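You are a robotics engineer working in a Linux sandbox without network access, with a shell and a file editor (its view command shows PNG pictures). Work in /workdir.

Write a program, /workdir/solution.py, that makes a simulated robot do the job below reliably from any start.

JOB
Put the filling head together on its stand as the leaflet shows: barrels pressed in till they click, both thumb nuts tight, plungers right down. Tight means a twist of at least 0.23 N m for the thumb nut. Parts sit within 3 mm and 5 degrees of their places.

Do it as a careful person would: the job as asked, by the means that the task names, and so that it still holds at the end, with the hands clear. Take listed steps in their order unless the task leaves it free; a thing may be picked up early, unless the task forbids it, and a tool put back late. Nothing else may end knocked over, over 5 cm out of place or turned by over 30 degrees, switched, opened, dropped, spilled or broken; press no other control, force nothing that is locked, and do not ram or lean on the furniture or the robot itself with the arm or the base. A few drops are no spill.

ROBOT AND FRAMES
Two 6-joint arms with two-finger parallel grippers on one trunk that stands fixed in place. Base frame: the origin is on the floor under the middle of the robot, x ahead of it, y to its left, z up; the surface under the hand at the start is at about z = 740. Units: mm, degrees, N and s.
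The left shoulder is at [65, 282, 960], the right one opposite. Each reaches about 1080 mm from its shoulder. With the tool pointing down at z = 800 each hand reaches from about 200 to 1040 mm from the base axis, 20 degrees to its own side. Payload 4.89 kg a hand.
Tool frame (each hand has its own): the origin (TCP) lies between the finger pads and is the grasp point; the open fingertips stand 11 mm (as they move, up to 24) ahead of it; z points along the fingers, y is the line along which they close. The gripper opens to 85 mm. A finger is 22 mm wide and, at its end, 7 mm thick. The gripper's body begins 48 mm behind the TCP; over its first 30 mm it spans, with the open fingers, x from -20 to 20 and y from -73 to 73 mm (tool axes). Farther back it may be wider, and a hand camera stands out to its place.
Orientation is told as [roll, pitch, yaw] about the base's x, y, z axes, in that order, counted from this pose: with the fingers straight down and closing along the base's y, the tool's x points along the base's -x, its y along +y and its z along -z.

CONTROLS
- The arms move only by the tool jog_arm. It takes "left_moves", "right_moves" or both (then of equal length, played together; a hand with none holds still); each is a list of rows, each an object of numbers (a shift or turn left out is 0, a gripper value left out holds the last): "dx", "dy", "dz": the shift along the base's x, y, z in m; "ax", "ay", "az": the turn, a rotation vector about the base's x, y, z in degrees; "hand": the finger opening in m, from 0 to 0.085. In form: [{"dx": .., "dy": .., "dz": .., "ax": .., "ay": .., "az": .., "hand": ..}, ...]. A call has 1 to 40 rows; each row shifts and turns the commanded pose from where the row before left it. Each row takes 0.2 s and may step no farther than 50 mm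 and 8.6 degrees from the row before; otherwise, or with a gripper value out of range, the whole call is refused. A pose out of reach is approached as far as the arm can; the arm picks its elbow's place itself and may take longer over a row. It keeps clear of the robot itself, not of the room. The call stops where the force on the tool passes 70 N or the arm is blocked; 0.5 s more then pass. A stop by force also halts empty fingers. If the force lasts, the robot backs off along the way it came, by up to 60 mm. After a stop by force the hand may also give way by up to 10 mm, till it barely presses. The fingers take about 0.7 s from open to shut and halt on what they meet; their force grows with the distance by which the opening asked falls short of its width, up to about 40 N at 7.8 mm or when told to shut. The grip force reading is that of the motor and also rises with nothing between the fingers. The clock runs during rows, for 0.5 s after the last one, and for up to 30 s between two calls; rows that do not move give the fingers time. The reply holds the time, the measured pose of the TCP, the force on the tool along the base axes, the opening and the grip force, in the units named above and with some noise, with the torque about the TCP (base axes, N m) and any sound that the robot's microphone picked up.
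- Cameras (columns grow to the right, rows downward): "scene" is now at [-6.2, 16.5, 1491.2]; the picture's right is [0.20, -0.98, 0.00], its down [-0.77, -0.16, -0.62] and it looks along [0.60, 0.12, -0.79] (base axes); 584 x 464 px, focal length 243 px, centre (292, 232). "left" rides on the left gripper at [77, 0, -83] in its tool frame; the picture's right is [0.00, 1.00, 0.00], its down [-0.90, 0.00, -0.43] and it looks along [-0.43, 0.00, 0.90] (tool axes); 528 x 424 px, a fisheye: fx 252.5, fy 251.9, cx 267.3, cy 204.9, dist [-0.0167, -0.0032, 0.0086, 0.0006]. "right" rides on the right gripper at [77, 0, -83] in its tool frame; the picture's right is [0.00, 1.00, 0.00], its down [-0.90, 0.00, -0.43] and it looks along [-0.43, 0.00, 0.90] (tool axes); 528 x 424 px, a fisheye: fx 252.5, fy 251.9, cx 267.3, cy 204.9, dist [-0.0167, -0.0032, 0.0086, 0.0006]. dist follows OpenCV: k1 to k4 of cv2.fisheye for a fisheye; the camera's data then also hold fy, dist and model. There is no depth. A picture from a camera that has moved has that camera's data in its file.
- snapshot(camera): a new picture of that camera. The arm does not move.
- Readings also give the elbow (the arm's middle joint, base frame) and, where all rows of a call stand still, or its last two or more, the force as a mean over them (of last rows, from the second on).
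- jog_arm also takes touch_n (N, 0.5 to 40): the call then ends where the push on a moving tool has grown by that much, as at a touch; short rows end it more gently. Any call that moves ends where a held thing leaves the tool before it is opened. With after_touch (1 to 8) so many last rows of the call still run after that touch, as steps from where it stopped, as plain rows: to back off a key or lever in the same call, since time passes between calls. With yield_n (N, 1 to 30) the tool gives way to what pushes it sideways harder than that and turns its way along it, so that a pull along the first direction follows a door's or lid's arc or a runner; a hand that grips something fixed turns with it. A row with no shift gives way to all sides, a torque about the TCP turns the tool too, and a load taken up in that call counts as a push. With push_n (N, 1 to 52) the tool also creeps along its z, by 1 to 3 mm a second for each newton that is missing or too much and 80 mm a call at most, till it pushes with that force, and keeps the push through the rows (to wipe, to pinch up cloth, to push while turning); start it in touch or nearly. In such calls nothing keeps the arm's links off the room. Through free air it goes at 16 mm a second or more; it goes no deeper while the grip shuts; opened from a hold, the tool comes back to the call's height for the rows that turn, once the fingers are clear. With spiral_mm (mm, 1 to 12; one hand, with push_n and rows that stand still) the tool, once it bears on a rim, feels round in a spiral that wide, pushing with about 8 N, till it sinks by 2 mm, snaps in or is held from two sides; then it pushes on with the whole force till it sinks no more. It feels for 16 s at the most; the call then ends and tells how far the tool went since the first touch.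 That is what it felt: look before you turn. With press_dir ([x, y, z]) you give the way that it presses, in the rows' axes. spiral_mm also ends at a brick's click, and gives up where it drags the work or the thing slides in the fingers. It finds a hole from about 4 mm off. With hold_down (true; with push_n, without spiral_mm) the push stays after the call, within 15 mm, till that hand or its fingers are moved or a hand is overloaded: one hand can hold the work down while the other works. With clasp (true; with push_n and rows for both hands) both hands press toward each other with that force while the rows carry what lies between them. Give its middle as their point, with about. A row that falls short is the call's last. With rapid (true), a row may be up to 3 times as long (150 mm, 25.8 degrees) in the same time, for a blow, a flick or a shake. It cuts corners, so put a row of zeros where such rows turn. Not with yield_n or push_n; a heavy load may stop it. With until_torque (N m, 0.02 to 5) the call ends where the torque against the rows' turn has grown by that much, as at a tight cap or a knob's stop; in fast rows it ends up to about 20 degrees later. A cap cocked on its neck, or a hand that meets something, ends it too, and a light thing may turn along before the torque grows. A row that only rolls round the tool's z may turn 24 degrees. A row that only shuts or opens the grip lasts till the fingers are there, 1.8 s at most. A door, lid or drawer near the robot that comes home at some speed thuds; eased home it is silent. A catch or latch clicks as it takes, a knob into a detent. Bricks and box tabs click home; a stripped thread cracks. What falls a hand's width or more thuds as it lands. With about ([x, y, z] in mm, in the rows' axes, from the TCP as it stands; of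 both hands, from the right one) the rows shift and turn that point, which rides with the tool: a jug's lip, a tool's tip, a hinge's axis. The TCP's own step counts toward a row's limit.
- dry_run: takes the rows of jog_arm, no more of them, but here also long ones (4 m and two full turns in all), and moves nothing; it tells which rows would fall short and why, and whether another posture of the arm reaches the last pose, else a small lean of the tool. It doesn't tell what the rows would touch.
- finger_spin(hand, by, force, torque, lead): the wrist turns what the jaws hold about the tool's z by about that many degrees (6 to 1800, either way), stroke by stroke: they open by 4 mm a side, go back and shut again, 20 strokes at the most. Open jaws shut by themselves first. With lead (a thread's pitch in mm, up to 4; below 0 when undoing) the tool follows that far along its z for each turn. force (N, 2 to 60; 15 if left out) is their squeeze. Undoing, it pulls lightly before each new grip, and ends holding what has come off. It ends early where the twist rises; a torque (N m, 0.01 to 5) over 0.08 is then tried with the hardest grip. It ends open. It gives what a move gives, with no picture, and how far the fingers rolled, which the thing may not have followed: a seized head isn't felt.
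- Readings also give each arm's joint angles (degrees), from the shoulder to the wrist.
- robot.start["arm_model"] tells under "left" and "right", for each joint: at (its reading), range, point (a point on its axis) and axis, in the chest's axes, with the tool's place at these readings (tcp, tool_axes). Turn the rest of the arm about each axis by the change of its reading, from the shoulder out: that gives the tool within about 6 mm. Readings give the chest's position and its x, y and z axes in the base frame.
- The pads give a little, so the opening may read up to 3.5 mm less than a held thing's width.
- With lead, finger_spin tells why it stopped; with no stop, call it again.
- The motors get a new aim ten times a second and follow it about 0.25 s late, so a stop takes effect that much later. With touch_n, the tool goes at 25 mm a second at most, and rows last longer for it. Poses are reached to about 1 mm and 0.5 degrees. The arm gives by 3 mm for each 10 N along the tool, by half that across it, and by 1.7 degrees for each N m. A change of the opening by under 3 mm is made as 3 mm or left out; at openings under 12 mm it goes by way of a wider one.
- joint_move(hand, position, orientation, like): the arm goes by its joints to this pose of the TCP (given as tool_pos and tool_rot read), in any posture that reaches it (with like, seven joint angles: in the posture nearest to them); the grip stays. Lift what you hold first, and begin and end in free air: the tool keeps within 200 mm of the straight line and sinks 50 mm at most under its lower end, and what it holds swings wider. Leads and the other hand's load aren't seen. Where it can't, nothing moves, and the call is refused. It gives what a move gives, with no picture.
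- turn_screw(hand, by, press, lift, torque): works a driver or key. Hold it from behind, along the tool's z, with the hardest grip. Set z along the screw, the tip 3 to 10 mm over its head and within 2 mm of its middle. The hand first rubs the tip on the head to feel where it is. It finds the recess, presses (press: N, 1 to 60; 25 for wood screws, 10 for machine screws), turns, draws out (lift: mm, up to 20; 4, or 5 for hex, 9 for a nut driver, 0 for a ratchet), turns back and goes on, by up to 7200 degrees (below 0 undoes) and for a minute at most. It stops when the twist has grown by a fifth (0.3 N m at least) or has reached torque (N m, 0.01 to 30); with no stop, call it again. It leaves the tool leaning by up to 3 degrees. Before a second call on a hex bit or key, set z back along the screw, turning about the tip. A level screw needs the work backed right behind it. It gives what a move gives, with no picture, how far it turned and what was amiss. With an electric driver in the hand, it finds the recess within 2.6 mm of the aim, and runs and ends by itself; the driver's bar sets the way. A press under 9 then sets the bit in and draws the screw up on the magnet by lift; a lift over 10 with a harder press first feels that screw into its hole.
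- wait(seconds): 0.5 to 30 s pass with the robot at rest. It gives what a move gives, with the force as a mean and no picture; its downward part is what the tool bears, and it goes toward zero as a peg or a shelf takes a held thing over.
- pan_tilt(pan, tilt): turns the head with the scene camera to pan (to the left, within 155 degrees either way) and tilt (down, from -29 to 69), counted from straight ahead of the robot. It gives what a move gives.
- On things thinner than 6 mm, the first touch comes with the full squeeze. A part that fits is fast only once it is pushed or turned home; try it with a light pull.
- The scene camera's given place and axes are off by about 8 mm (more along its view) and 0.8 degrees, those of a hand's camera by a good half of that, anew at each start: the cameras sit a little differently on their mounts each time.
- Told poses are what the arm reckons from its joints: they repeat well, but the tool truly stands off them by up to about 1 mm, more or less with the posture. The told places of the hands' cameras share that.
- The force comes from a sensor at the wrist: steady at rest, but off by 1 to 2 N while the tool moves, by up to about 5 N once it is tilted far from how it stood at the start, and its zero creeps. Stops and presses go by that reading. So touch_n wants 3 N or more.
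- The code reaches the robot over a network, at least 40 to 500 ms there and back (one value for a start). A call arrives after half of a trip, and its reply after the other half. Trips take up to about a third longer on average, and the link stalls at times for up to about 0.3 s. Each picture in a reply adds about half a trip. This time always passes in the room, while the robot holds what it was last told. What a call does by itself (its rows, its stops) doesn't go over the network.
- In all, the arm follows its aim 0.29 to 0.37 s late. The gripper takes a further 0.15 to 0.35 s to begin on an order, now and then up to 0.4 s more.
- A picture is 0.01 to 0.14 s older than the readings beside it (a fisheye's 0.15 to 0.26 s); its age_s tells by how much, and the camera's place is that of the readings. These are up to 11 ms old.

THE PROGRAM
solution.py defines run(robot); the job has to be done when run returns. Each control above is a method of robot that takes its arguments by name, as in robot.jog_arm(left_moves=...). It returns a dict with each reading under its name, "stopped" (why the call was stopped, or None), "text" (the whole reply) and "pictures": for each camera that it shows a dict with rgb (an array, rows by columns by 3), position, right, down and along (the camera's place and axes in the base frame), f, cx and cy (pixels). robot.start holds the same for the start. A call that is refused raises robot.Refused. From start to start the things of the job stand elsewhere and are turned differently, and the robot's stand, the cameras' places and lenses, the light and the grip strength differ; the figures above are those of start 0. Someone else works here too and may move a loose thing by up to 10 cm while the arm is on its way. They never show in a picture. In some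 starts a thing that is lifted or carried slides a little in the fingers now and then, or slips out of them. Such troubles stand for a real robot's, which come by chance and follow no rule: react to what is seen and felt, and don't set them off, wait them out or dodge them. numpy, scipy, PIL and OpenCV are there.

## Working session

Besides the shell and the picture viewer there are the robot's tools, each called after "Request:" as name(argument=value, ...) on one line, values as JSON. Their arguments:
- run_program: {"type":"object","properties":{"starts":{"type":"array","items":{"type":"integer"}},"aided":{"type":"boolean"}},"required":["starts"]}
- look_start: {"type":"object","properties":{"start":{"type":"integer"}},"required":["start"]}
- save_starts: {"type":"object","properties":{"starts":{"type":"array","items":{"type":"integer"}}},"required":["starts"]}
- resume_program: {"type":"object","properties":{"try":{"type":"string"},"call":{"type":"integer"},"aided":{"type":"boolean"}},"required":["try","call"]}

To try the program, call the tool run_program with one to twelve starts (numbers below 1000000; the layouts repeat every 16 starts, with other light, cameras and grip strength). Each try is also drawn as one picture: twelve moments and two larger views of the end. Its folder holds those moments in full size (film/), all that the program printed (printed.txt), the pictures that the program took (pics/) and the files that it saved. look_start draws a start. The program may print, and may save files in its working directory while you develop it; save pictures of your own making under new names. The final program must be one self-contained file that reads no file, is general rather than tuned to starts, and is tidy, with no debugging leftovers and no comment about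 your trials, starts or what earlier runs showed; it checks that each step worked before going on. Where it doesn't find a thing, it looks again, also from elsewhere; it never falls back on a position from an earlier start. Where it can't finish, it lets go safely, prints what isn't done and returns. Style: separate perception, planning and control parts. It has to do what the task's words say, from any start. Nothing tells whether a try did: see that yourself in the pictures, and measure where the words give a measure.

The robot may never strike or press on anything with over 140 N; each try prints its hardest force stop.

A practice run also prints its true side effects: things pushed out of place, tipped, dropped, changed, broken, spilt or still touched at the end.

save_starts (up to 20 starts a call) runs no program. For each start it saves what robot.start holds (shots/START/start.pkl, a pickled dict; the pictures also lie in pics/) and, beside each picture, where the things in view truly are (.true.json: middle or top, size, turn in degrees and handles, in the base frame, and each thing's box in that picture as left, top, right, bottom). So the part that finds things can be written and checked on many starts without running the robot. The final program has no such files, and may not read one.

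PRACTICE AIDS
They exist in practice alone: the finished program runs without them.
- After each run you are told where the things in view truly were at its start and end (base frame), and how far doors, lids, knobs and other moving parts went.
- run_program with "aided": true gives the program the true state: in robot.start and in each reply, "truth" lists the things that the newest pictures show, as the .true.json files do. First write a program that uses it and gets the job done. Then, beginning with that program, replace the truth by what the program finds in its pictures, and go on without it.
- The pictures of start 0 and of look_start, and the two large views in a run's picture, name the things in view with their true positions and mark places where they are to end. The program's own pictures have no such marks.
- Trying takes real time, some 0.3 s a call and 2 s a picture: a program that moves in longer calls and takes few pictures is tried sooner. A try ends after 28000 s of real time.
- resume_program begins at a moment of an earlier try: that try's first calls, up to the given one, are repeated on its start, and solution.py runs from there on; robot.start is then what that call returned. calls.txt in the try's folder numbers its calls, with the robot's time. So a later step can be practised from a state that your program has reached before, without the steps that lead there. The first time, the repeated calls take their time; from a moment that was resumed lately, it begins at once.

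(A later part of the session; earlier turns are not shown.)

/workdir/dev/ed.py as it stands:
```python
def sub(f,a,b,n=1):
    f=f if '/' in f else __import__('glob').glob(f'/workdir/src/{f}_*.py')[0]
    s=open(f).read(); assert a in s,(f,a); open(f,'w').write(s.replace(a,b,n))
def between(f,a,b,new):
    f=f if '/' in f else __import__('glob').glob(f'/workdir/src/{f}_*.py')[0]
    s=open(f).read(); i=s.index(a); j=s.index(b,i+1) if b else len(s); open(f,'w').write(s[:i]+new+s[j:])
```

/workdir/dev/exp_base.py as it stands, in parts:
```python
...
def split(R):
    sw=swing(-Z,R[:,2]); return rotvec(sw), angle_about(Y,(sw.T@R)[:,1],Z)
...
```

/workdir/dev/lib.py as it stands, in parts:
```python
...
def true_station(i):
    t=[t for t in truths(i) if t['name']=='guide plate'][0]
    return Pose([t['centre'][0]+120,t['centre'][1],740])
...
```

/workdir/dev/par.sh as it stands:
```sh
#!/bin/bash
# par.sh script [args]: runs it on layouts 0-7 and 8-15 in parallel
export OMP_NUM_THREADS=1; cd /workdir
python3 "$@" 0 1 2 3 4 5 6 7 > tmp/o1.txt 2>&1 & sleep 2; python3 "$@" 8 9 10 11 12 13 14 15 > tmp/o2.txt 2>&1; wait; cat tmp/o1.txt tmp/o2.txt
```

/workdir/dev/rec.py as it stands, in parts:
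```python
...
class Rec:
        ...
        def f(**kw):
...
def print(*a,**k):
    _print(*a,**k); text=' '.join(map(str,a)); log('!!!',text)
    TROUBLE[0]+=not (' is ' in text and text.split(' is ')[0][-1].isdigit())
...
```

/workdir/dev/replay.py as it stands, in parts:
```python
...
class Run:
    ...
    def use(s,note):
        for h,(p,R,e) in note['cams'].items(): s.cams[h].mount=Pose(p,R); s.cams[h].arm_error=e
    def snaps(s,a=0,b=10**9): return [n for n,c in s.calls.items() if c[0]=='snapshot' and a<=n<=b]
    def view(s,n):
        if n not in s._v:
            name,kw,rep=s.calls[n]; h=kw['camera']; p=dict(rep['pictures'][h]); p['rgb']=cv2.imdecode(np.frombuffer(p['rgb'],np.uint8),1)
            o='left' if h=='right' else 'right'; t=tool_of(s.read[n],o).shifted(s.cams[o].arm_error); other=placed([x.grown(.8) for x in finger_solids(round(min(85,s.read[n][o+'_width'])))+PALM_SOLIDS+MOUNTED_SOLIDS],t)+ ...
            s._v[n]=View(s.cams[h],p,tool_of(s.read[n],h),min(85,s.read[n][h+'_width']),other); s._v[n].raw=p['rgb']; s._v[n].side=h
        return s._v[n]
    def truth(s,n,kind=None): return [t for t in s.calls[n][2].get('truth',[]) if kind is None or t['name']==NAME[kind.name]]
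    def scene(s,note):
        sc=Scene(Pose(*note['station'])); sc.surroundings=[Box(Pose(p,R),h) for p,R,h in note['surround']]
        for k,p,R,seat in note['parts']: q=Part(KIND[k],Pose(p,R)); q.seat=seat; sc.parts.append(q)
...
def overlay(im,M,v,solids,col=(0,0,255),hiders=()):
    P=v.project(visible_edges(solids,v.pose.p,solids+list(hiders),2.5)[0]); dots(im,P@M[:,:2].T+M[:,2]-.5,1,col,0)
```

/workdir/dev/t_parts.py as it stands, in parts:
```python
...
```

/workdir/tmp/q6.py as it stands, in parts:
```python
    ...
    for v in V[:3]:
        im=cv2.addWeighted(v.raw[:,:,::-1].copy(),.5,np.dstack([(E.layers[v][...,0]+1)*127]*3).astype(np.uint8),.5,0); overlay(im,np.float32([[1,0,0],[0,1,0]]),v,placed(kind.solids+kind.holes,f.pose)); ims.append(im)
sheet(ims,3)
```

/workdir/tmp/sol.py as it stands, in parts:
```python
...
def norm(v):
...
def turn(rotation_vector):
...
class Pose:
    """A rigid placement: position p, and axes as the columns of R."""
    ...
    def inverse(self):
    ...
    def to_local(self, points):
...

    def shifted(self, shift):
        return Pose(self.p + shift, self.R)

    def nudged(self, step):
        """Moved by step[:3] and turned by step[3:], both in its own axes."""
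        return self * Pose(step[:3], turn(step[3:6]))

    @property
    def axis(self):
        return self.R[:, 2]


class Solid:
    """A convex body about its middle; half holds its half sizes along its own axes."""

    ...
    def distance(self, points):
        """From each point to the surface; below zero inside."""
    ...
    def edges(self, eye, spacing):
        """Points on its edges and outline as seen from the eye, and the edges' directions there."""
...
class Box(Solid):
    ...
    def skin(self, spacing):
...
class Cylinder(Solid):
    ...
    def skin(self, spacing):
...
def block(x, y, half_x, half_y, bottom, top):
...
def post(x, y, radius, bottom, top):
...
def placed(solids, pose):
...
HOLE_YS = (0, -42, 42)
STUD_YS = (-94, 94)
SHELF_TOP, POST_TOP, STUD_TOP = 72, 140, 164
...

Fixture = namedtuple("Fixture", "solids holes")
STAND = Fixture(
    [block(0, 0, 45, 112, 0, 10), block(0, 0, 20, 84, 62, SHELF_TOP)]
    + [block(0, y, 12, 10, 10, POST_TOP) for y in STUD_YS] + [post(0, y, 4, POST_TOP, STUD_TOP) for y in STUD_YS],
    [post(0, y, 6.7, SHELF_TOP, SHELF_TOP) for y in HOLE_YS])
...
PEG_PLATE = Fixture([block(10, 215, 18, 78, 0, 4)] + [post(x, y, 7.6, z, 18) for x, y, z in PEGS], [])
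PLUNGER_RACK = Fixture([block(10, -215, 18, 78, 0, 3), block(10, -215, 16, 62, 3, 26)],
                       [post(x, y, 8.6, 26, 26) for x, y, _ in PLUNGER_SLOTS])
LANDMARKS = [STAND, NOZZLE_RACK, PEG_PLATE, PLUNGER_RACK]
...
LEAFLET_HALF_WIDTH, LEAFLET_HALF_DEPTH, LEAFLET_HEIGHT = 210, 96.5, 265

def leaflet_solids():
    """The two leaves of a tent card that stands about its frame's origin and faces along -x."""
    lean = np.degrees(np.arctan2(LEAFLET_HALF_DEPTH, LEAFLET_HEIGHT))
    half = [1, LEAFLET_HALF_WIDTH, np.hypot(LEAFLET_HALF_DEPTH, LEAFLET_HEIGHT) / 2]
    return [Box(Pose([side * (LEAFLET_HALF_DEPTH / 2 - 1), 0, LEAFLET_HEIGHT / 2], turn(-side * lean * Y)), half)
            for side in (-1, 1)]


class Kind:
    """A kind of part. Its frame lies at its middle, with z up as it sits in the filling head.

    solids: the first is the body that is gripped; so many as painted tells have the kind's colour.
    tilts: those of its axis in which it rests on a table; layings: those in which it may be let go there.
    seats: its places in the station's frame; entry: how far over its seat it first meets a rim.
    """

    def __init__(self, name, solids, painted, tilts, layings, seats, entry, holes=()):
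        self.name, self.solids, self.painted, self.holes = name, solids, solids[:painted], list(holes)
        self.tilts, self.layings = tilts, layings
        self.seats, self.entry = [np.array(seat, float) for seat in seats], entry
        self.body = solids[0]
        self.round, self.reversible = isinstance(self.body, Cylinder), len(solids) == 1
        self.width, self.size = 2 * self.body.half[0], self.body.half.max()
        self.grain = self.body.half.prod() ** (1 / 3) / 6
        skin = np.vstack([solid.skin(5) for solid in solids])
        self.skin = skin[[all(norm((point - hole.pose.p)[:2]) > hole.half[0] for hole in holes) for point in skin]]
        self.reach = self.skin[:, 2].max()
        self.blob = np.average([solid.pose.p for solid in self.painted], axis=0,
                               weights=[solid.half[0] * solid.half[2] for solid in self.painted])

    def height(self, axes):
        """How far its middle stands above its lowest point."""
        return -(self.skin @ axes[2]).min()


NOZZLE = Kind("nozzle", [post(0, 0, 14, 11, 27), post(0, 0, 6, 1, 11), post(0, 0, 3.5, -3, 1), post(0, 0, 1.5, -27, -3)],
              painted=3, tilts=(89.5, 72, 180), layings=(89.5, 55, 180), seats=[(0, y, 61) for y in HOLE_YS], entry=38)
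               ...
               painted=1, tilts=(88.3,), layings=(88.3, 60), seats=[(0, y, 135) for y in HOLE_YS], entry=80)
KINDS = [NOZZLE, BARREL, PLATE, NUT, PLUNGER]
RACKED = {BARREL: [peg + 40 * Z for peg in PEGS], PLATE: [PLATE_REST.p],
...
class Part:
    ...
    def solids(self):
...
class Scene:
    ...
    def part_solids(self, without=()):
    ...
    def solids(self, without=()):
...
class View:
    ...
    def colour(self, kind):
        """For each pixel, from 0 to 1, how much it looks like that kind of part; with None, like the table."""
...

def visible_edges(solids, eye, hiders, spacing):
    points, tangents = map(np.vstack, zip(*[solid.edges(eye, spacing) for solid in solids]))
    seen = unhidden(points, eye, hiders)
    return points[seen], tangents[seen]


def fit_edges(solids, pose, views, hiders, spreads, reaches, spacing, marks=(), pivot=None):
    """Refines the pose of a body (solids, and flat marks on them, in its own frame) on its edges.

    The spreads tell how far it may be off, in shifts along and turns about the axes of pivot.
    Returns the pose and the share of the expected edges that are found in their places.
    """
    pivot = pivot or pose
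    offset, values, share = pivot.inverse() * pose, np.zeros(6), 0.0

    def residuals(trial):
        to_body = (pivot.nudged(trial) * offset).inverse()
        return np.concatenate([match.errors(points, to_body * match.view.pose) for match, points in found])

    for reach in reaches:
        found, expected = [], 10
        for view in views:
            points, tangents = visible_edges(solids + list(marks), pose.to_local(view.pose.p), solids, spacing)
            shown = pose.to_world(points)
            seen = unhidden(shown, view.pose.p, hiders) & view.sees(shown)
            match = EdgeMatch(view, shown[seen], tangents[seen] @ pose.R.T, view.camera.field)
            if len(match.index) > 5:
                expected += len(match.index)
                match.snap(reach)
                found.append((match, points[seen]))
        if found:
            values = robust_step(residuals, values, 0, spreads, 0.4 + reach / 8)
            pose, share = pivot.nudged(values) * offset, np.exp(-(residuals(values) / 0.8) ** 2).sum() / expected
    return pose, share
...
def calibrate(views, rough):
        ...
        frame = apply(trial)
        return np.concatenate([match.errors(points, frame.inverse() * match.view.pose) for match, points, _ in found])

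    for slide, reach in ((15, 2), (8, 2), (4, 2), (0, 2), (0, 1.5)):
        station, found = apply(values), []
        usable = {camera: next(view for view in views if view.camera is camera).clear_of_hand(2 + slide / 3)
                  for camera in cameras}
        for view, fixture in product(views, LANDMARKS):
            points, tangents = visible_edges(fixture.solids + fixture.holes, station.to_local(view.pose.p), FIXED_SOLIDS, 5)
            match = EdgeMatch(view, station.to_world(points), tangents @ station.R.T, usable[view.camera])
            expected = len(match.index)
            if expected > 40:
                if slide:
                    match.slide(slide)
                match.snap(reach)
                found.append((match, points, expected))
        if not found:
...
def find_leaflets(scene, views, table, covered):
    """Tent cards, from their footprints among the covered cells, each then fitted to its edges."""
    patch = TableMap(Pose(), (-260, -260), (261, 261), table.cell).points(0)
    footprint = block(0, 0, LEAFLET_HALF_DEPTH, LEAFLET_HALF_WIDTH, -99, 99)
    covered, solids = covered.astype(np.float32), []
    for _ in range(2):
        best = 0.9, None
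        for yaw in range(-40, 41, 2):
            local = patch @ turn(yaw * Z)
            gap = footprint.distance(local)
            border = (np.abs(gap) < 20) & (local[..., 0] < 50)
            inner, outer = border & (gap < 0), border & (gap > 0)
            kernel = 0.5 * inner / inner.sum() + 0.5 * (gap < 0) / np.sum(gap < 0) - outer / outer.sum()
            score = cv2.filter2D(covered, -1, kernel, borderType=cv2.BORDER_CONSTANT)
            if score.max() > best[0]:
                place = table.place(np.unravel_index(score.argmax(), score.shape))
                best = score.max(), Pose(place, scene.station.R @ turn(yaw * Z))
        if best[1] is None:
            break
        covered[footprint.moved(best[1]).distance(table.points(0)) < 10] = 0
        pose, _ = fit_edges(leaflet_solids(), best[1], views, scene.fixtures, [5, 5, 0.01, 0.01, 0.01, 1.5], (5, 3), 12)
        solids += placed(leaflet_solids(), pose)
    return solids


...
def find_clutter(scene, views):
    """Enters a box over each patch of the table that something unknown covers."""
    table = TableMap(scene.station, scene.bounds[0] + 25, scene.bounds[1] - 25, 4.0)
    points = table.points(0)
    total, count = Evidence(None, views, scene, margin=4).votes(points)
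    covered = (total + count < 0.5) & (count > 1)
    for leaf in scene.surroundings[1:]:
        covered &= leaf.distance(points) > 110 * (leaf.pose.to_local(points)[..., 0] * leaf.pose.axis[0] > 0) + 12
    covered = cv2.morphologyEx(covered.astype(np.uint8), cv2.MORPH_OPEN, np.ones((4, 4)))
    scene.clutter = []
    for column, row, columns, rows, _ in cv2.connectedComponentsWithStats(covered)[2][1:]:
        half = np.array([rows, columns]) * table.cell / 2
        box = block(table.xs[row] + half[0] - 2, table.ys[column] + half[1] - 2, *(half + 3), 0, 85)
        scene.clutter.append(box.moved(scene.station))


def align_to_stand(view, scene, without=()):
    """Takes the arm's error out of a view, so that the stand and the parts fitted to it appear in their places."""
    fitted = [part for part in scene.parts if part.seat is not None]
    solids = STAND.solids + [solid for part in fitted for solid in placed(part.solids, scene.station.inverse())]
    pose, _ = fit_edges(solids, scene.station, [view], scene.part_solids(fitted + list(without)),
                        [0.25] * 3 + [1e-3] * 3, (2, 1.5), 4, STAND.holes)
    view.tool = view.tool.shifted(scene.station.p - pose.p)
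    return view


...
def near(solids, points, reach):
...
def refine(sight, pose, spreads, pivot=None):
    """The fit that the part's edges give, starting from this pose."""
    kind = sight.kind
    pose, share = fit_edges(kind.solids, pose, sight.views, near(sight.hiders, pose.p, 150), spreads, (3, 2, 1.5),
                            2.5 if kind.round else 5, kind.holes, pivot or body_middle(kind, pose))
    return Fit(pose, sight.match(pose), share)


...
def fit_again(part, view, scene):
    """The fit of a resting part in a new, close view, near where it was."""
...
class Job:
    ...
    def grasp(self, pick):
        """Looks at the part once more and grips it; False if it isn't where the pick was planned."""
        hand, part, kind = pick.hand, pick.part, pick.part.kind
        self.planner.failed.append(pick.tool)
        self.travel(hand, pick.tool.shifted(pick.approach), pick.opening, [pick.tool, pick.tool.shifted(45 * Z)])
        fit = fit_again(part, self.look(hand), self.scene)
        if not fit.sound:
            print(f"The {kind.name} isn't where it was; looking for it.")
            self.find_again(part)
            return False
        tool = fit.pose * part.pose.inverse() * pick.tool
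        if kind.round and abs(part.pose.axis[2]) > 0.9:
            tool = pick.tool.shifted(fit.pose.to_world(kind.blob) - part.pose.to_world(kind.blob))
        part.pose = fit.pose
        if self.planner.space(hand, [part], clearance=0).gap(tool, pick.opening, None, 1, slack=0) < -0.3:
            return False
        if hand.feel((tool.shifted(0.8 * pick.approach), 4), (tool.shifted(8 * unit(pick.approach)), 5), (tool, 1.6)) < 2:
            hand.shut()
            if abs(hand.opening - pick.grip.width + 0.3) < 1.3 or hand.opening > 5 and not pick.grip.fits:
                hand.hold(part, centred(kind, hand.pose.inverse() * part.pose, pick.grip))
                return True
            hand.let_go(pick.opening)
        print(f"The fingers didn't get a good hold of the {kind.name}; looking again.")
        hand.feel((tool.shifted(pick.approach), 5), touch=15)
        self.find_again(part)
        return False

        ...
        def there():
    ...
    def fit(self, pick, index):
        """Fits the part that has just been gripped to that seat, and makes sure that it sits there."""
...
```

```bash
cd /workdir && cat > tmp/e6.py <<'E'
from ed import *
sub('b','''Fixture = namedtuple("Fixture", "solids holes")
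''','''# Solids, and the rims of the holes in them as flat discs.
Shape = namedtuple("Shape", "solids holes")
''')
sub('b','Fixture(','Shape(',9)
sub('b','''NOZZLE_RACK = Shape([block(-80, 215, 18, 78, 0, 3), block(-80, 215, 16, 62, 3, 46)],
                      [''','''NOZZLE_RACK = Shape([block(-80, 215, 18, 78, 0, 3), block(-80, 215, 16, 62, 3, 46)],
                    [''')
sub('b','''block(10, -215, 16, 62, 3, 26)],
                       [''','''block(10, -215, 16, 62, 3, 26)],
                     [''')
between('b','class Kind:','    def height(self','''class Kind:
    """A kind of part. Its frame lies at its middle, with z up as it sits in the filling head.

    solids: the first is the body that is gripped; so many as painted tells have the kind's colour.
    looks: its shape as its edges show in a picture, which chamfers make slimmer; pierced: its holes go through.
    tilts: those of its axis in which it rests on a table; layings: those in which it may be let go there.
    seats: its places in the station's frame; entry: how far over its seat it first meets a rim.
    """

    def __init__(self, name, solids, painted, looks, pierced, tilts, layings, seats, entry):
        self.name, self.solids, self.painted, self.looks = name, solids, solids[:painted], looks
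        self.tilts, self.layings = tilts, layings
        self.seats, self.entry = [np.array(seat, float) for seat in seats], entry
        self.body = solids[0]
        self.round, self.reversible = isinstance(self.body, Cylinder), len(solids) == 1
        self.width, self.size = 2 * self.body.half[0], self.body.half.max()
        self.grain = self.body.half.prod() ** (1 / 3) / 6
        self.skin = np.vstack([solid.skin(5) for solid in solids])
        for hole in looks.holes if pierced else []:
            self.skin = self.skin[norm((self.skin - hole.pose.p)[:, :2]) > hole.half[0] + 0.5]
        self.reach = self.skin[:, 2].max()
        self.blob = np.average([solid.pose.p for solid in self.painted], axis=0,
                               weights=[solid.half[0] * solid.half[2] for solid in self.painted])

''')
between('b','NOZZLE = Kind(','KINDS = [','''def turned(*sections):
    """The solids of a round part, from its sections (radius, bottom, top)."""
    return [post(0, 0, *section) for section in sections]


def rims(radius, heights, ys=(0,)):
    return [post(0, y, radius, z, z) for y in ys for z in heights]


NOZZLE = Kind(
    "nozzle", turned((14, 11, 27), (6, 1, 11), (3.5, -3, 1), (1.5, -27, -3)), painted=3,
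    looks=Shape(turned((13.5, 11.2, 27), (5.8, 1, 11.2), (1.5, -26.5, 1)), rims(10.7, [27])), pierced=False,
    tilts=(89.5, 72, 180), layings=(89.5, 55, 180), seats=[(0, y, 61) for y in HOLE_YS], entry=38)
BARREL = Kind(
    "barrel", turned((11, -40, 40)), painted=1,
    looks=Shape(turned((11, -39.5, 39.5)), rims(8.3, [-39.5, 39.5])), pierced=True,
    tilts=(90, 0), layings=(90, 0), seats=[(0, y, 118) for y in HOLE_YS], entry=10)
PLATE = Kind(
    "guide plate", [block(0, 0, 18, 108, -4, 4)], painted=1,
    looks=Shape([block(0, 0, 18, 108, -3, 3)], rims(11.5, [-3, 3], HOLE_YS) + rims(4.4, [-3, 3], STUD_YS)), pierced=True,
    tilts=(0,), layings=(0, 20, -20, 40, -40), seats=[(0, 0, POST_TOP + 4)], entry=24)
NUT = Kind(
    "thumb nut", turned((14, -3, 8.5), (8.5, -8.5, -3)), painted=2,
    looks=Shape(turned((13.5, -3.5, 9), (8.5, -8.3, -3.5)), rims(4.2, [-8.3, 9])), pierced=True,
    tilts=(0, 180, 90), layings=(0, 90, 180), seats=[(0, y, POST_TOP + 16.5) for y in STUD_YS], entry=16)
PLUNGER = Kind(
    "plunger", turned((11, 43, 57), (3, -41, 43), (8, 6, 11), (8, -57, -41)), painted=1,
    looks=Shape(turned((10.3, 43.2, 57.5), (3, -41, 43.2), (8, 6.5, 11.5), (8.2, -54.8, -41)), []), pierced=False,
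    tilts=(88.3,), layings=(88.3, 60), seats=[(0, y, 135) for y in HOLE_YS], entry=80)
''')
sub('c','''def fit_edges(solids, pose, views, hiders, spreads, reaches, spacing, marks=(), pivot=None):
    """Refines the pose of a body (solids, and flat marks on them, in its own frame) on its edges.
''','''def fit_edges(shape, pose, views, hiders, spreads, reaches, spacing, pivot=None):
    """Refines the pose of a body, whose shape is given in its own frame, on its edges.
''')
sub('c','visible_edges(solids + list(marks), pose.to_local(view.pose.p), solids, spacing)','visible_edges(shape, pose.to_local(view.pose.p), shape.solids, spacing)')
sub('c','''def visible_edges(solids, eye, hiders, spacing):
    points, tangents = map(np.vstack, zip(*[solid.edges(eye, spacing) for solid in solids]))''','''def visible_edges(shape, eye, hiders, spacing):
    points, tangents = map(np.vstack, zip(*[solid.edges(eye, spacing) for solid in shape.solids + shape.holes]))''')
sub('d','visible_edges(fixture.solids + fixture.holes, ','visible_edges(fixture, ')
sub('d','''        pose, _ = fit_edges(leaflet_solids(), best[1], views, scene.fixtures, [5, 5, 0.01, 0.01, 0.01, 1.5], (5, 3), 12)
        solids += placed(leaflet_solids(), pose)''','''        pose, _ = fit_edges(LEAFLET, best[1], views, scene.fixtures, [5, 5, 0.01, 0.01, 0.01, 1.5], (5, 3), 12)
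        solids += placed(LEAFLET.solids, pose)''')
between('b','def leaflet_solids','class Kind','''def leaf(side):
    """One of the two leaves of a tent card that stands about its frame's origin and faces along -x."""
    lean = np.degrees(np.arctan2(LEAFLET_HALF_DEPTH, LEAFLET_HEIGHT))
    half = [1, LEAFLET_HALF_WIDTH, np.hypot(LEAFLET_HALF_DEPTH, LEAFLET_HEIGHT) / 2]
    return Box(Pose([side * (LEAFLET_HALF_DEPTH / 2 - 1), 0, LEAFLET_HEIGHT / 2], turn(-side * lean * Y)), half)


LEAFLET = Shape([leaf(-1), leaf(1)], [])


''')
sub('d','''    for leaf in scene.surroundings[1:]:
        covered &= leaf.distance(points) > 110 * (leaf.pose.to_local(points)[..., 0] * leaf.pose.axis[0] > 0) + 12''','''    for card in scene.surroundings[1:]:
        covered &= card.distance(points) > 110 * (card.pose.to_local(points)[..., 0] * card.pose.axis[0] > 0) + 12''')
between('d','''    solids = STAND.solids + [solid for part''','''    view.tool = view''','''    solids = [solid for part in fitted for solid in placed(part.kind.looks.solids, scene.station.inverse() * part.pose)]
    pose, _ = fit_edges(Shape(STAND.solids + solids, STAND.holes), scene.station, [view],
                        scene.part_solids(fitted + list(without)), [0.25] * 3 + [1e-3] * 3, (2, 1.5), 4)
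''')
sub('e','''fit_edges(kind.solids, pose, sight.views, near(sight.hiders, pose.p, 150), spreads, (3, 2, 1.5),
                            2.5 if kind.round else 5, kind.holes, pivot''','''fit_edges(kind.looks, pose, sight.views, near(sight.hiders, pose.p, 150), spreads, (3, 2, 1.5),
                            2.5 if kind.round else 5, pivot''')
sub('dev/replay.py','visible_edges(solids,','visible_edges(Shape(solids,[]),')
sub('tmp/q6.py','kind.solids+kind.holes','kind.looks.solids+kind.looks.holes')
E
PYTHONPATH=dev python3 tmp/e6.py; export OMP_NUM_THREADS=1; RUNS=$(ls runs | grep "01[24]_"); ( (for k in thumb nozzle; do echo $k; python3 dev/t_held.py $k $RUNS; done) > tmp/h1.txt 2>&1 & (for k in plunger barrel guide; do echo $k; python3 dev/t_held.py $k $RUNS; done) > tmp/h2.txt 2>&1; wait); cat tmp/h1.txt tmp/h2.txt
```

```text
thumb
20 mean [-0.35  0.08 -0.09 -0.    0.28  0.2   0.25  0.64  0.8  -0.42]
   rms  [0.58 0.38 0.43 0.38 0.45 0.41 0.27 1.15 1.18 1.13]
nozzle
34 mean [-0.87 -0.13  0.38 -0.34 -0.15  0.28  0.21  0.97  1.24 -0.06]
   rms  [1.04 0.48 0.8  0.62 0.36 0.65 0.23 1.4  1.46 1.33]
plunger
27 mean [ 0.07  0.23 -0.33 -0.19  0.12 -0.    0.21  0.41  0.56 -0.07]
   rms  [0.65 0.53 0.73 0.47 0.38 0.39 0.24 0.49 0.79 0.32]
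barrel
28 mean [-0.65 -0.03  0.24 -0.55 -0.08  0.25  0.23  0.76  0.68 -0.37]
   rms  [0.82 0.3  0.81 0.65 0.3  0.41 0.25 1.06 1.09 1.01]
guide
8 mean [-0.02  0.26  0.32  0.2   0.35  0.08  0.21  0.34  0.62  0.27]
   rms  [0.53 0.45 0.38 0.49 0.45 0.31 0.23 0.36 0.79 0.31]
```

```bash
cd /workdir && export OMP_NUM_THREADS=1 && cp tmp/c1.txt tmp/c1o.txt && cp tmp/c2.txt tmp/c2o.txt && (python3 dev/t_cases.py all 0 2 > tmp/c1.txt 2>&1 & python3 dev/t_cases.py all 1 2 > tmp/c2.txt 2>&1; wait) ; cat tmp/c1.txt tmp/c2.txt | sort -n | grep "BAD\|MISS\|guide\|false m0.[5-9]. s0.[2-9]" | cut -c1-140; timeout 300 dev/par.sh dev/t_parts.py all
```

```text
1 nozzle 3v 1s  err0.6 tilt90/89 m0.87 s0.56 | false m0.67 s0.20 [-214.  214.   27.]
2 nozzle 3v 1s  err0.6 tilt90/87 m0.89 s0.52 | false m0.74 s0.23 [-204.  185.   27.]
6 nozzle 3v 1s  err0.6 tilt90/89 m0.91 s0.59 | false m0.79 s0.21 [-213.  185.   27.]
10 nozzle 3v 1s  err0.7 tilt180/180 m0.90 s0.66 | false m0.76 s0.25 [-168.  347.   14.]
11 nozzle 3v 1s  err0.6 tilt90/89 m0.89 s0.55 | false m0.72 s0.24 [-204.  285.   27.]
12 nozzle 3v 1s  err0.9 tilt180/180 m0.90 s0.51 | false m0.74 s0.26 [-205.  160.   14.]
14 nozzle 3v 2s  err0.6 tilt180/180 m0.87 s0.66 | false m0.75 s0.23 [-72.  74.  10.]
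15 nozzle 3v 1s  err0.5 tilt90/89 m0.88 s0.57 | false m0.73 s0.25 [-202.  185.   27.]
16 barrel 3v 5s  err1.4 tilt90/90 m0.76 s0.47 | false m0.71 s0.47 [102.  46.  12.]
18 barrel 3v 2s MISSED err1.0 tilt90/90 m0.82 s0.58 | false m0.63 s0.05 [138.  79.  19.]
19 barrel 3v 2s MISSED err0.6 tilt90/90 m0.81 s0.56 
20 barrel 3v 1s MISSED err0.4 tilt90/90 m0.82 s0.46 
21 guide plate 22v 8s  err0.7 tilt0/0 m0.80 s0.63 
30 guide plate 22v 8s  err0.8 tilt0/0 m0.81 s0.63 
39 guide plate 22v 8s  err0.7 tilt0/0 m0.81 s0.63 
51 guide plate 3v 4s  err1.1 tilt55/56 m0.77 s0.27 | false m0.64 s0.02 [-30. -22. 118.]
52 guide plate 3v 6s  err0.6 tilt30/32 m0.77 s0.43 | false m0.65 s-0.04 [-107. -108.   23.]
53 guide plate 17v 15s  err0.5 tilt30/32 m0.79 s0.44 | false m0.58 s-0.03 [-58. -26.   4.]
54 guide plate 20v 11s  err1.0 tilt31/32 m0.81 s0.47 
57 guide plate 3v 0s MISSED  
58 guide plate 17v 8s  err0.8 tilt30/32 m0.80 s0.46 
59 guide plate 20v 8s  err0.6 tilt31/32 m0.81 s0.45 
62 guide plate 3v 2s MISSED  | false m0.40 s0.05 [ 22. -21.  24.]
63 guide plate 3v 3s MISSED  | false m0.46 s0.02 [ 27. -10.  23.]
64 guide plate 17v 11s  err0.6 tilt30/32 m0.81 s0.48 
68 nozzle 3v 1s MISSED  
69 nozzle 17v 4s  err0.9 tilt90/89 m0.87 s0.67 | false m0.70 s0.26 [-357.   97.   27.]
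73 guide plate 3v 2s  err0.8 tilt1/0 m0.75 s0.63 
74 guide plate 3v 2s  err0.6 tilt1/0 m0.75 s0.60 
75 guide plate 3v 4s  BAD err8.6 tilt11/0 m0.76 s0.26 | false m0.69 s0.25 [-132.   17.   29.]
76 guide plate 3v 4s MISSED  | false m0.56 s-0.09 [-423.    1.   92.]
77 guide plate 3v 1s MISSED  | false m0.65 s-0.17 [-191.    5.   84.]
78 guide plate 17v 8s  err0.5 tilt1/0 m0.82 s0.64 
79 guide plate 22v 8s  err0.5 tilt1/0 m0.80 s0.66 
82 guide plate 3v 2s  err0.9 tilt0/0 m0.77 s0.66 
83 guide plate 17v 8s  err0.9 tilt0/0 m0.78 s0.65 
84 guide plate 3v 1s MISSED  
85 guide plate 3v 1s MISSED  
86 guide plate 17v 8s  err1.2 tilt0/0 m0.76 s0.69 
87 guide plate 3v 2s  err0.6 tilt0/0 m0.81 s0.65 
88 guide plate 3v 2s  err0.5 tilt0/0 m0.79 s0.64 
89 guide plate 22v 8s  err0.9 tilt0/0 m0.82 s0.63 
92 guide plate 3v 2s  err0.4 tilt0/0 m0.79 s0.62 
93 guide plate 3v 2s  err0.8 tilt0/0 m0.78 s0.67 
94 guide plate 3v 2s  err0.5 tilt0/0 m0.76 s0.63 
95 guide plate 3v 2s  err0.7 tilt0/0 m0.77 s0.59 
0: gu0.4/1(6s) pl1.1/1(2s) no0.8/1(8s) ba0.8/1(4s) th0.6/0(4s)
1: gu0.2/1(7s) pl0.4/0(2s) no0.9/1(14s) ba3.4/1(17s) th0.9/0(4s)
2: gu0.4/0(6s) pl1.7/1(2s) no0.8/1(7s) ba1.3/0(3s) th1.4/0(3s)
3: gu0.3/1(6s) pl1.4/1(24s) no0.4/0(11s) ba1.0/0(12s) th1.4/0(3s)
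4: gu0.6/179(6s) pl0.7/0(2s) no0.9/1(7s) ba1.6/2(10s) th0.7/0(4s)
5: gu0.4/1(6s) pl0.5/0(2s) no0.9/1(7s) ba1.1/0(3s) th0.8/0(3s)
6: gu0.5/0(5s) pl0.8/0(2s) no1.7/2(8s) ba0.5/0(3s) th0.6/0(3s)
7: gu0.4/0(5s) pl0.7/0(2s) no0.7/1(7s) ba0.8/1(10s) th1.0/0(3s)
8: gu0.3/1(8s) pl0.7/1(2s) no1.1/1(8s) ba1.4/0(3s) th1.0/0(4s)
9: gu0.3/1(7s) pl0.9/1(2s) no1.2/1(13s) ba1.5/1(4s) th0.9/0(4s)
10: gu0.4/1(6s) pl0.5/0(2s) no1.0/1(10s) ba0.6/0(2s) th0.6/0(3s)
11: gu0.2/1(8s) pl0.7/1(2s) no1.2/1(7s) ba1.5/2(3s) th0.7/0(3s)
12: gu0.5/1(6s) pl0.4/0(2s) no1.1/1(7s) ba1.6/0(3s) th0.6/0(3s)
13: gu0.1/1(7s) pl0.7/0(1s) no1.6/1(7s) ba1.2/0(3s) th0.8/0(3s)
14: gu0.3/1(6s) pl0.6/1(1s) no1.1/1(8s) ba0.6/0(3s) th0.8/0(3s)
15: gu0.0/1(6s) pl0.5/0(2s) no0.9/0(8s) ba0.6/0(2s) th0.6/0(3s)
```

```bash
cd /workdir && cat > dev/t_again.py <<'E'
"""python3 dev/t_again.py runs...: replays fit_again; env NOMARK=1 drops the rims of round parts"""
from replay import *
if os.environ.get('NOMARK'):
    for k in (BARREL,NOZZLE): k.looks=Shape(k.looks.solids,[])
rows={}
for name in sys.argv[1:]:
    r=Run(name); st=true_station(int(name.split('start')[1]))
    for n,what,note in r.notes:
        if what!='fit_again': continue
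        sc=r.scene(note); part=sc.parts[note['which'][0]]; k=part.kind; r.use(note); sn=r.snaps(0,n)[-1]; f=fit_again(part,r.view(sn),sc)
        t=min(r.truth(sn,k)+[dict(centre=[0,0,0],tilt=0)],key=lambda t:norm(f.pose.p-t['centre'])); c=np.array(t['centre'])-st.p+sc.station.p
        gone=norm(c-part.pose.p)>8; e=norm((f.pose.p-c)[:2])
        if gone or not f.sound or e>1.8 or f.merit<1.1: print(name,n,k.name,f"tilt{t['tilt']} gone={gone} m{f.match:.2f} s{f.share:.2f} e{e:.1f}")
        if not gone: rows.setdefault(k.name,[]).append([f.match,f.share,e,norm((part.pose.p-c)[:2])])
for k,v in rows.items(): print(k,len(v),'mean',np.mean(v,0),'min',np.min(v,0)[:2],'max',np.max(v,0)[2:])
E
export OMP_NUM_THREADS=1; RUNS=$(ls runs | grep "01[234]_"); (python3 dev/t_again.py $RUNS > tmp/h1.txt 2>&1 & NOMARK=1 python3 dev/t_again.py $RUNS > tmp/h2.txt 2>&1; wait); cat tmp/h1.txt; echo; cat tmp/h2.txt
```

```text
012_start20 130 barrel tilt90 gone=False m0.76 s0.50 e1.8
012_start20 193 thumb nut tilt0 gone=True m0.01 s0.18 e94.6
013_start2 296 guide plate tilt32 gone=True m0.00 s0.19 e755.1
013_start21 281 guide plate tilt0 gone=True m0.00 s0.00 e184.4
013_start21 290 guide plate tilt0 gone=True m0.44 s0.05 e314.1
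013_start21 297 guide plate tilt0 gone=True m0.40 s0.06 e294.0
013_start21 446 guide plate tilt0 gone=True m0.06 s0.05 e555.1
013_start21 453 guide plate tilt0 gone=True m0.01 s0.00 e478.4
014_start33 47 nozzle tilt78 gone=False m0.80 s0.38 e2.7
014_start33 128 barrel tilt90 gone=True m0.00 s0.03 e52.9
014_start37 119 barrel tilt90 gone=True m0.00 s0.00 e83.6
014_start37 140 barrel tilt180 gone=False m0.31 s0.57 e2.0
014_start37 147 barrel tilt180 gone=False m0.62 s0.48 e0.7
014_start39 119 barrel tilt0 gone=True m0.85 s0.72 e788.1
014_start39 136 guide plate tilt0 gone=True m0.72 s0.60 e554.6
014_start39 151 thumb nut tilt0 gone=True m0.83 s0.70 e641.4
014_start39 168 thumb nut tilt0 gone=True m0.84 s0.66 e602.2
014_start39 186 plunger tilt0 gone=True m0.82 s0.53 e744.7
014_start39 203 plunger tilt0 gone=True m0.82 s0.55 e728.1
nozzle 62 mean [0.88 0.57 0.84 0.51] min [0.79 0.38] max [2.73 1.1 ]
barrel 46 mean [0.82 0.64 0.71 0.79] min [0.31 0.41] max [1.99 5.51]
guide plate 17 mean [0.75 0.59 0.54 0.48] min [0.55 0.42] max [1.47 2.12]
thumb nut 17 mean [0.83 0.71 0.6  0.43] min [0.72 0.66] max [0.96 0.82]
plunger 25 mean [0.83 0.53 0.41 0.24] min [0.81 0.43] max [0.82 0.48]

012_start20 130 barrel tilt90 gone=False m0.76 s0.65 e1.9
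012_start20 193 thumb nut tilt0 gone=True m0.01 s0.18 e94.6
013_start1 46 nozzle tilt78 gone=False m0.89 s0.59 e2.2
013_start2 296 guide plate tilt32 gone=True m0.00 s0.19 e755.1
013_start21 281 guide plate tilt0 gone=True m0.00 s0.00 e184.4
013_start21 290 guide plate tilt0 gone=True m0.44 s0.05 e314.1
013_start21 297 guide plate tilt0 gone=True m0.40 s0.06 e294.0
013_start21 446 guide plate tilt0 gone=True m0.06 s0.05 e555.1
013_start21 453 guide plate tilt0 gone=True m0.01 s0.00 e478.4
014_start33 47 nozzle tilt78 gone=False m0.80 s0.51 e2.7
014_start33 128 barrel tilt90 gone=True m0.00 s0.04 e52.9
014_start37 119 barrel tilt90 gone=True m0.00 s0.00 e83.6
014_start37 140 barrel tilt180 gone=False m0.30 s0.46 e2.2
014_start37 147 barrel tilt180 gone=False m0.62 s0.47 e0.8
014_start39 119 barrel tilt0 gone=True m0.85 s0.69 e788.1
014_start39 136 guide plate tilt0 gone=True m0.72 s0.60 e554.6
014_start39 151 thumb nut tilt0 gone=True m0.83 s0.70 e641.4
014_start39 168 thumb nut tilt0 gone=True m0.84 s0.66 e602.2
014_start39 186 plunger tilt0 gone=True m0.82 s0.53 e744.7
014_start39 203 plunger tilt0 gone=True m0.82 s0.55 e728.1
nozzle 62 mean [0.88 0.61 0.81 0.51] min [0.79 0.41] max [2.72 1.1 ]
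barrel 46 mean [0.82 0.65 0.71 0.79] min [0.3  0.46] max [2.16 5.51]
guide plate 17 mean [0.75 0.59 0.54 0.48] min [0.55 0.42] max [1.47 2.12]
thumb nut 17 mean [0.83 0.71 0.6  0.43] min [0.72 0.66] max [0.96 0.82]
plunger 25 mean [0.83 0.53 0.41 0.24] min [0.81 0.43] max [0.82 0.48]
```

```bash
cd /workdir && cat > tmp/e7.py <<'E'
from ed import *
sub('b',"rims(10.7, [27])), pierced=False,","[]),")
sub('b',"rims(8.3, [-39.5, 39.5])), pierced=True,","[]),")
sub('b'," pierced=True,","",9); sub('b'," pierced=False,","",9)
sub('b',"; pierced: its holes go through.",".")
sub('b',"looks, pierced, ","looks, ")
sub('b',"looks.holes if pierced else []","looks.holes")
sub('e','''    @property
    def certain(self):''','''    @property
    def plausible(self):
        """Enough for a part that is expected there: clear edges make up for a faint colour."""
        return self.sound or self.match > 0.25 and self.share > 0.42

    @property
    def certain(self):''')
sub('o','''        if not fit.sound:
            print(f"The {kind.name} isn't where''','''        if not fit.plausible:
            print(f"The {kind.name} isn't where''')
E
PYTHONPATH=dev python3 tmp/e7.py; timeout 300 dev/par.sh dev/t_parts.py all
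```

```text
0: gu0.4/1(5s) pl1.1/1(2s) no0.7/1(7s) ba0.7/2(3s) th0.6/0(4s)
1: gu0.2/1(6s) pl0.4/0(2s) no0.5/1(10s) ba3.4/1(3s) th0.9/0(3s)
2: gu0.4/0(5s) pl1.7/1(2s) no0.7/1(7s) ba1.3/0(3s) th1.4/0(3s)
3: gu0.3/1(6s) pl1.4/1(24s) no0.7/2(12s) ba1.0/0(3s) th1.4/0(3s)
4: gu0.6/179(5s) pl0.7/0(2s) no0.8/1(7s) ba1.0/2(9s) th0.7/0(3s)
5: gu0.4/1(5s) pl0.5/0(2s) no0.7/1(7s) ba1.5/0(3s) th0.8/0(3s)
6: gu0.5/0(5s) pl0.8/0(2s) no0.8/1(8s) ba0.6/0(2s) th0.6/0(3s)
7: gu0.4/0(5s) pl0.7/0(2s) no0.7/1(7s) ba0.7/1(2s) th1.0/0(3s)
8: gu0.3/1(7s) pl0.7/1(2s) no0.9/1(7s) ba1.5/0(3s) th1.0/0(3s)
9: gu0.3/1(6s) pl0.9/1(1s) no1.1/1(9s) ba1.7/2(3s) th0.9/0(3s)
10: gu0.4/1(5s) pl0.5/0(1s) no0.9/1(10s) ba0.4/0(2s) th0.6/0(3s)
11: gu0.2/1(8s) pl0.7/1(2s) no1.0/1(7s) ba0.9/0(3s) th0.7/0(3s)
12: gu0.5/1(6s) pl0.4/0(2s) no1.1/1(8s) ba1.6/0(3s) th0.6/0(3s)
13: gu0.1/1(6s) pl0.7/0(1s) no1.4/1(7s) ba0.8/1(3s) th0.8/0(3s)
14: gu0.3/1(5s) pl0.6/1(2s) no1.0/1(8s) ba0.6/0(3s) th0.8/0(3s)
15: gu0.0/1(6s) pl0.5/0(2s) no0.8/0(8s) ba0.7/0(2s) th0.6/0(3s)
```

```bash
cd /workdir && ls && wc -l src/* && cat dev/par.sh && cat dev/build.py
```

```text
dev
log.txt
pics
runs
shots
solution.py
src
start0
tmp
   250 src/a_math.py
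   197 src/b_models.py
   208 src/c_camera.py
   185 src/d_station.py
   381 src/e_parts.py
    94 src/k_arm.py
   163 src/l_space.py
   388 src/m_grips.py
   142 src/n_hand.py
   436 src/o_job.py
  2444 total
#!/bin/bash
# par.sh script [args]: runs it on layouts 0-7 and 8-15 in parallel
export OMP_NUM_THREADS=1; cd /workdir
python3 "$@" 0 1 2 3 4 5 6 7 > tmp/o1.txt 2>&1 & sleep 2; python3 "$@" 8 9 10 11 12 13 14 15 > tmp/o2.txt 2>&1; wait; cat tmp/o1.txt tmp/o2.txt
import glob,sys
def source(extra=(),upto='z'):
    return ''.join(open(f).read() for f in sorted(glob.glob('/workdir/src/*.py')) if f.split('/')[-1][0]<=upto)+''.join(open(f).read() for f in extra)
if __name__=='__main__':
    up='z'; a=sys.argv[1:]
    if a and len(a[0])==1: up=a.pop(0)
    open('/workdir/solution.py','w').write(source(a,up).rstrip()+'\n')
```

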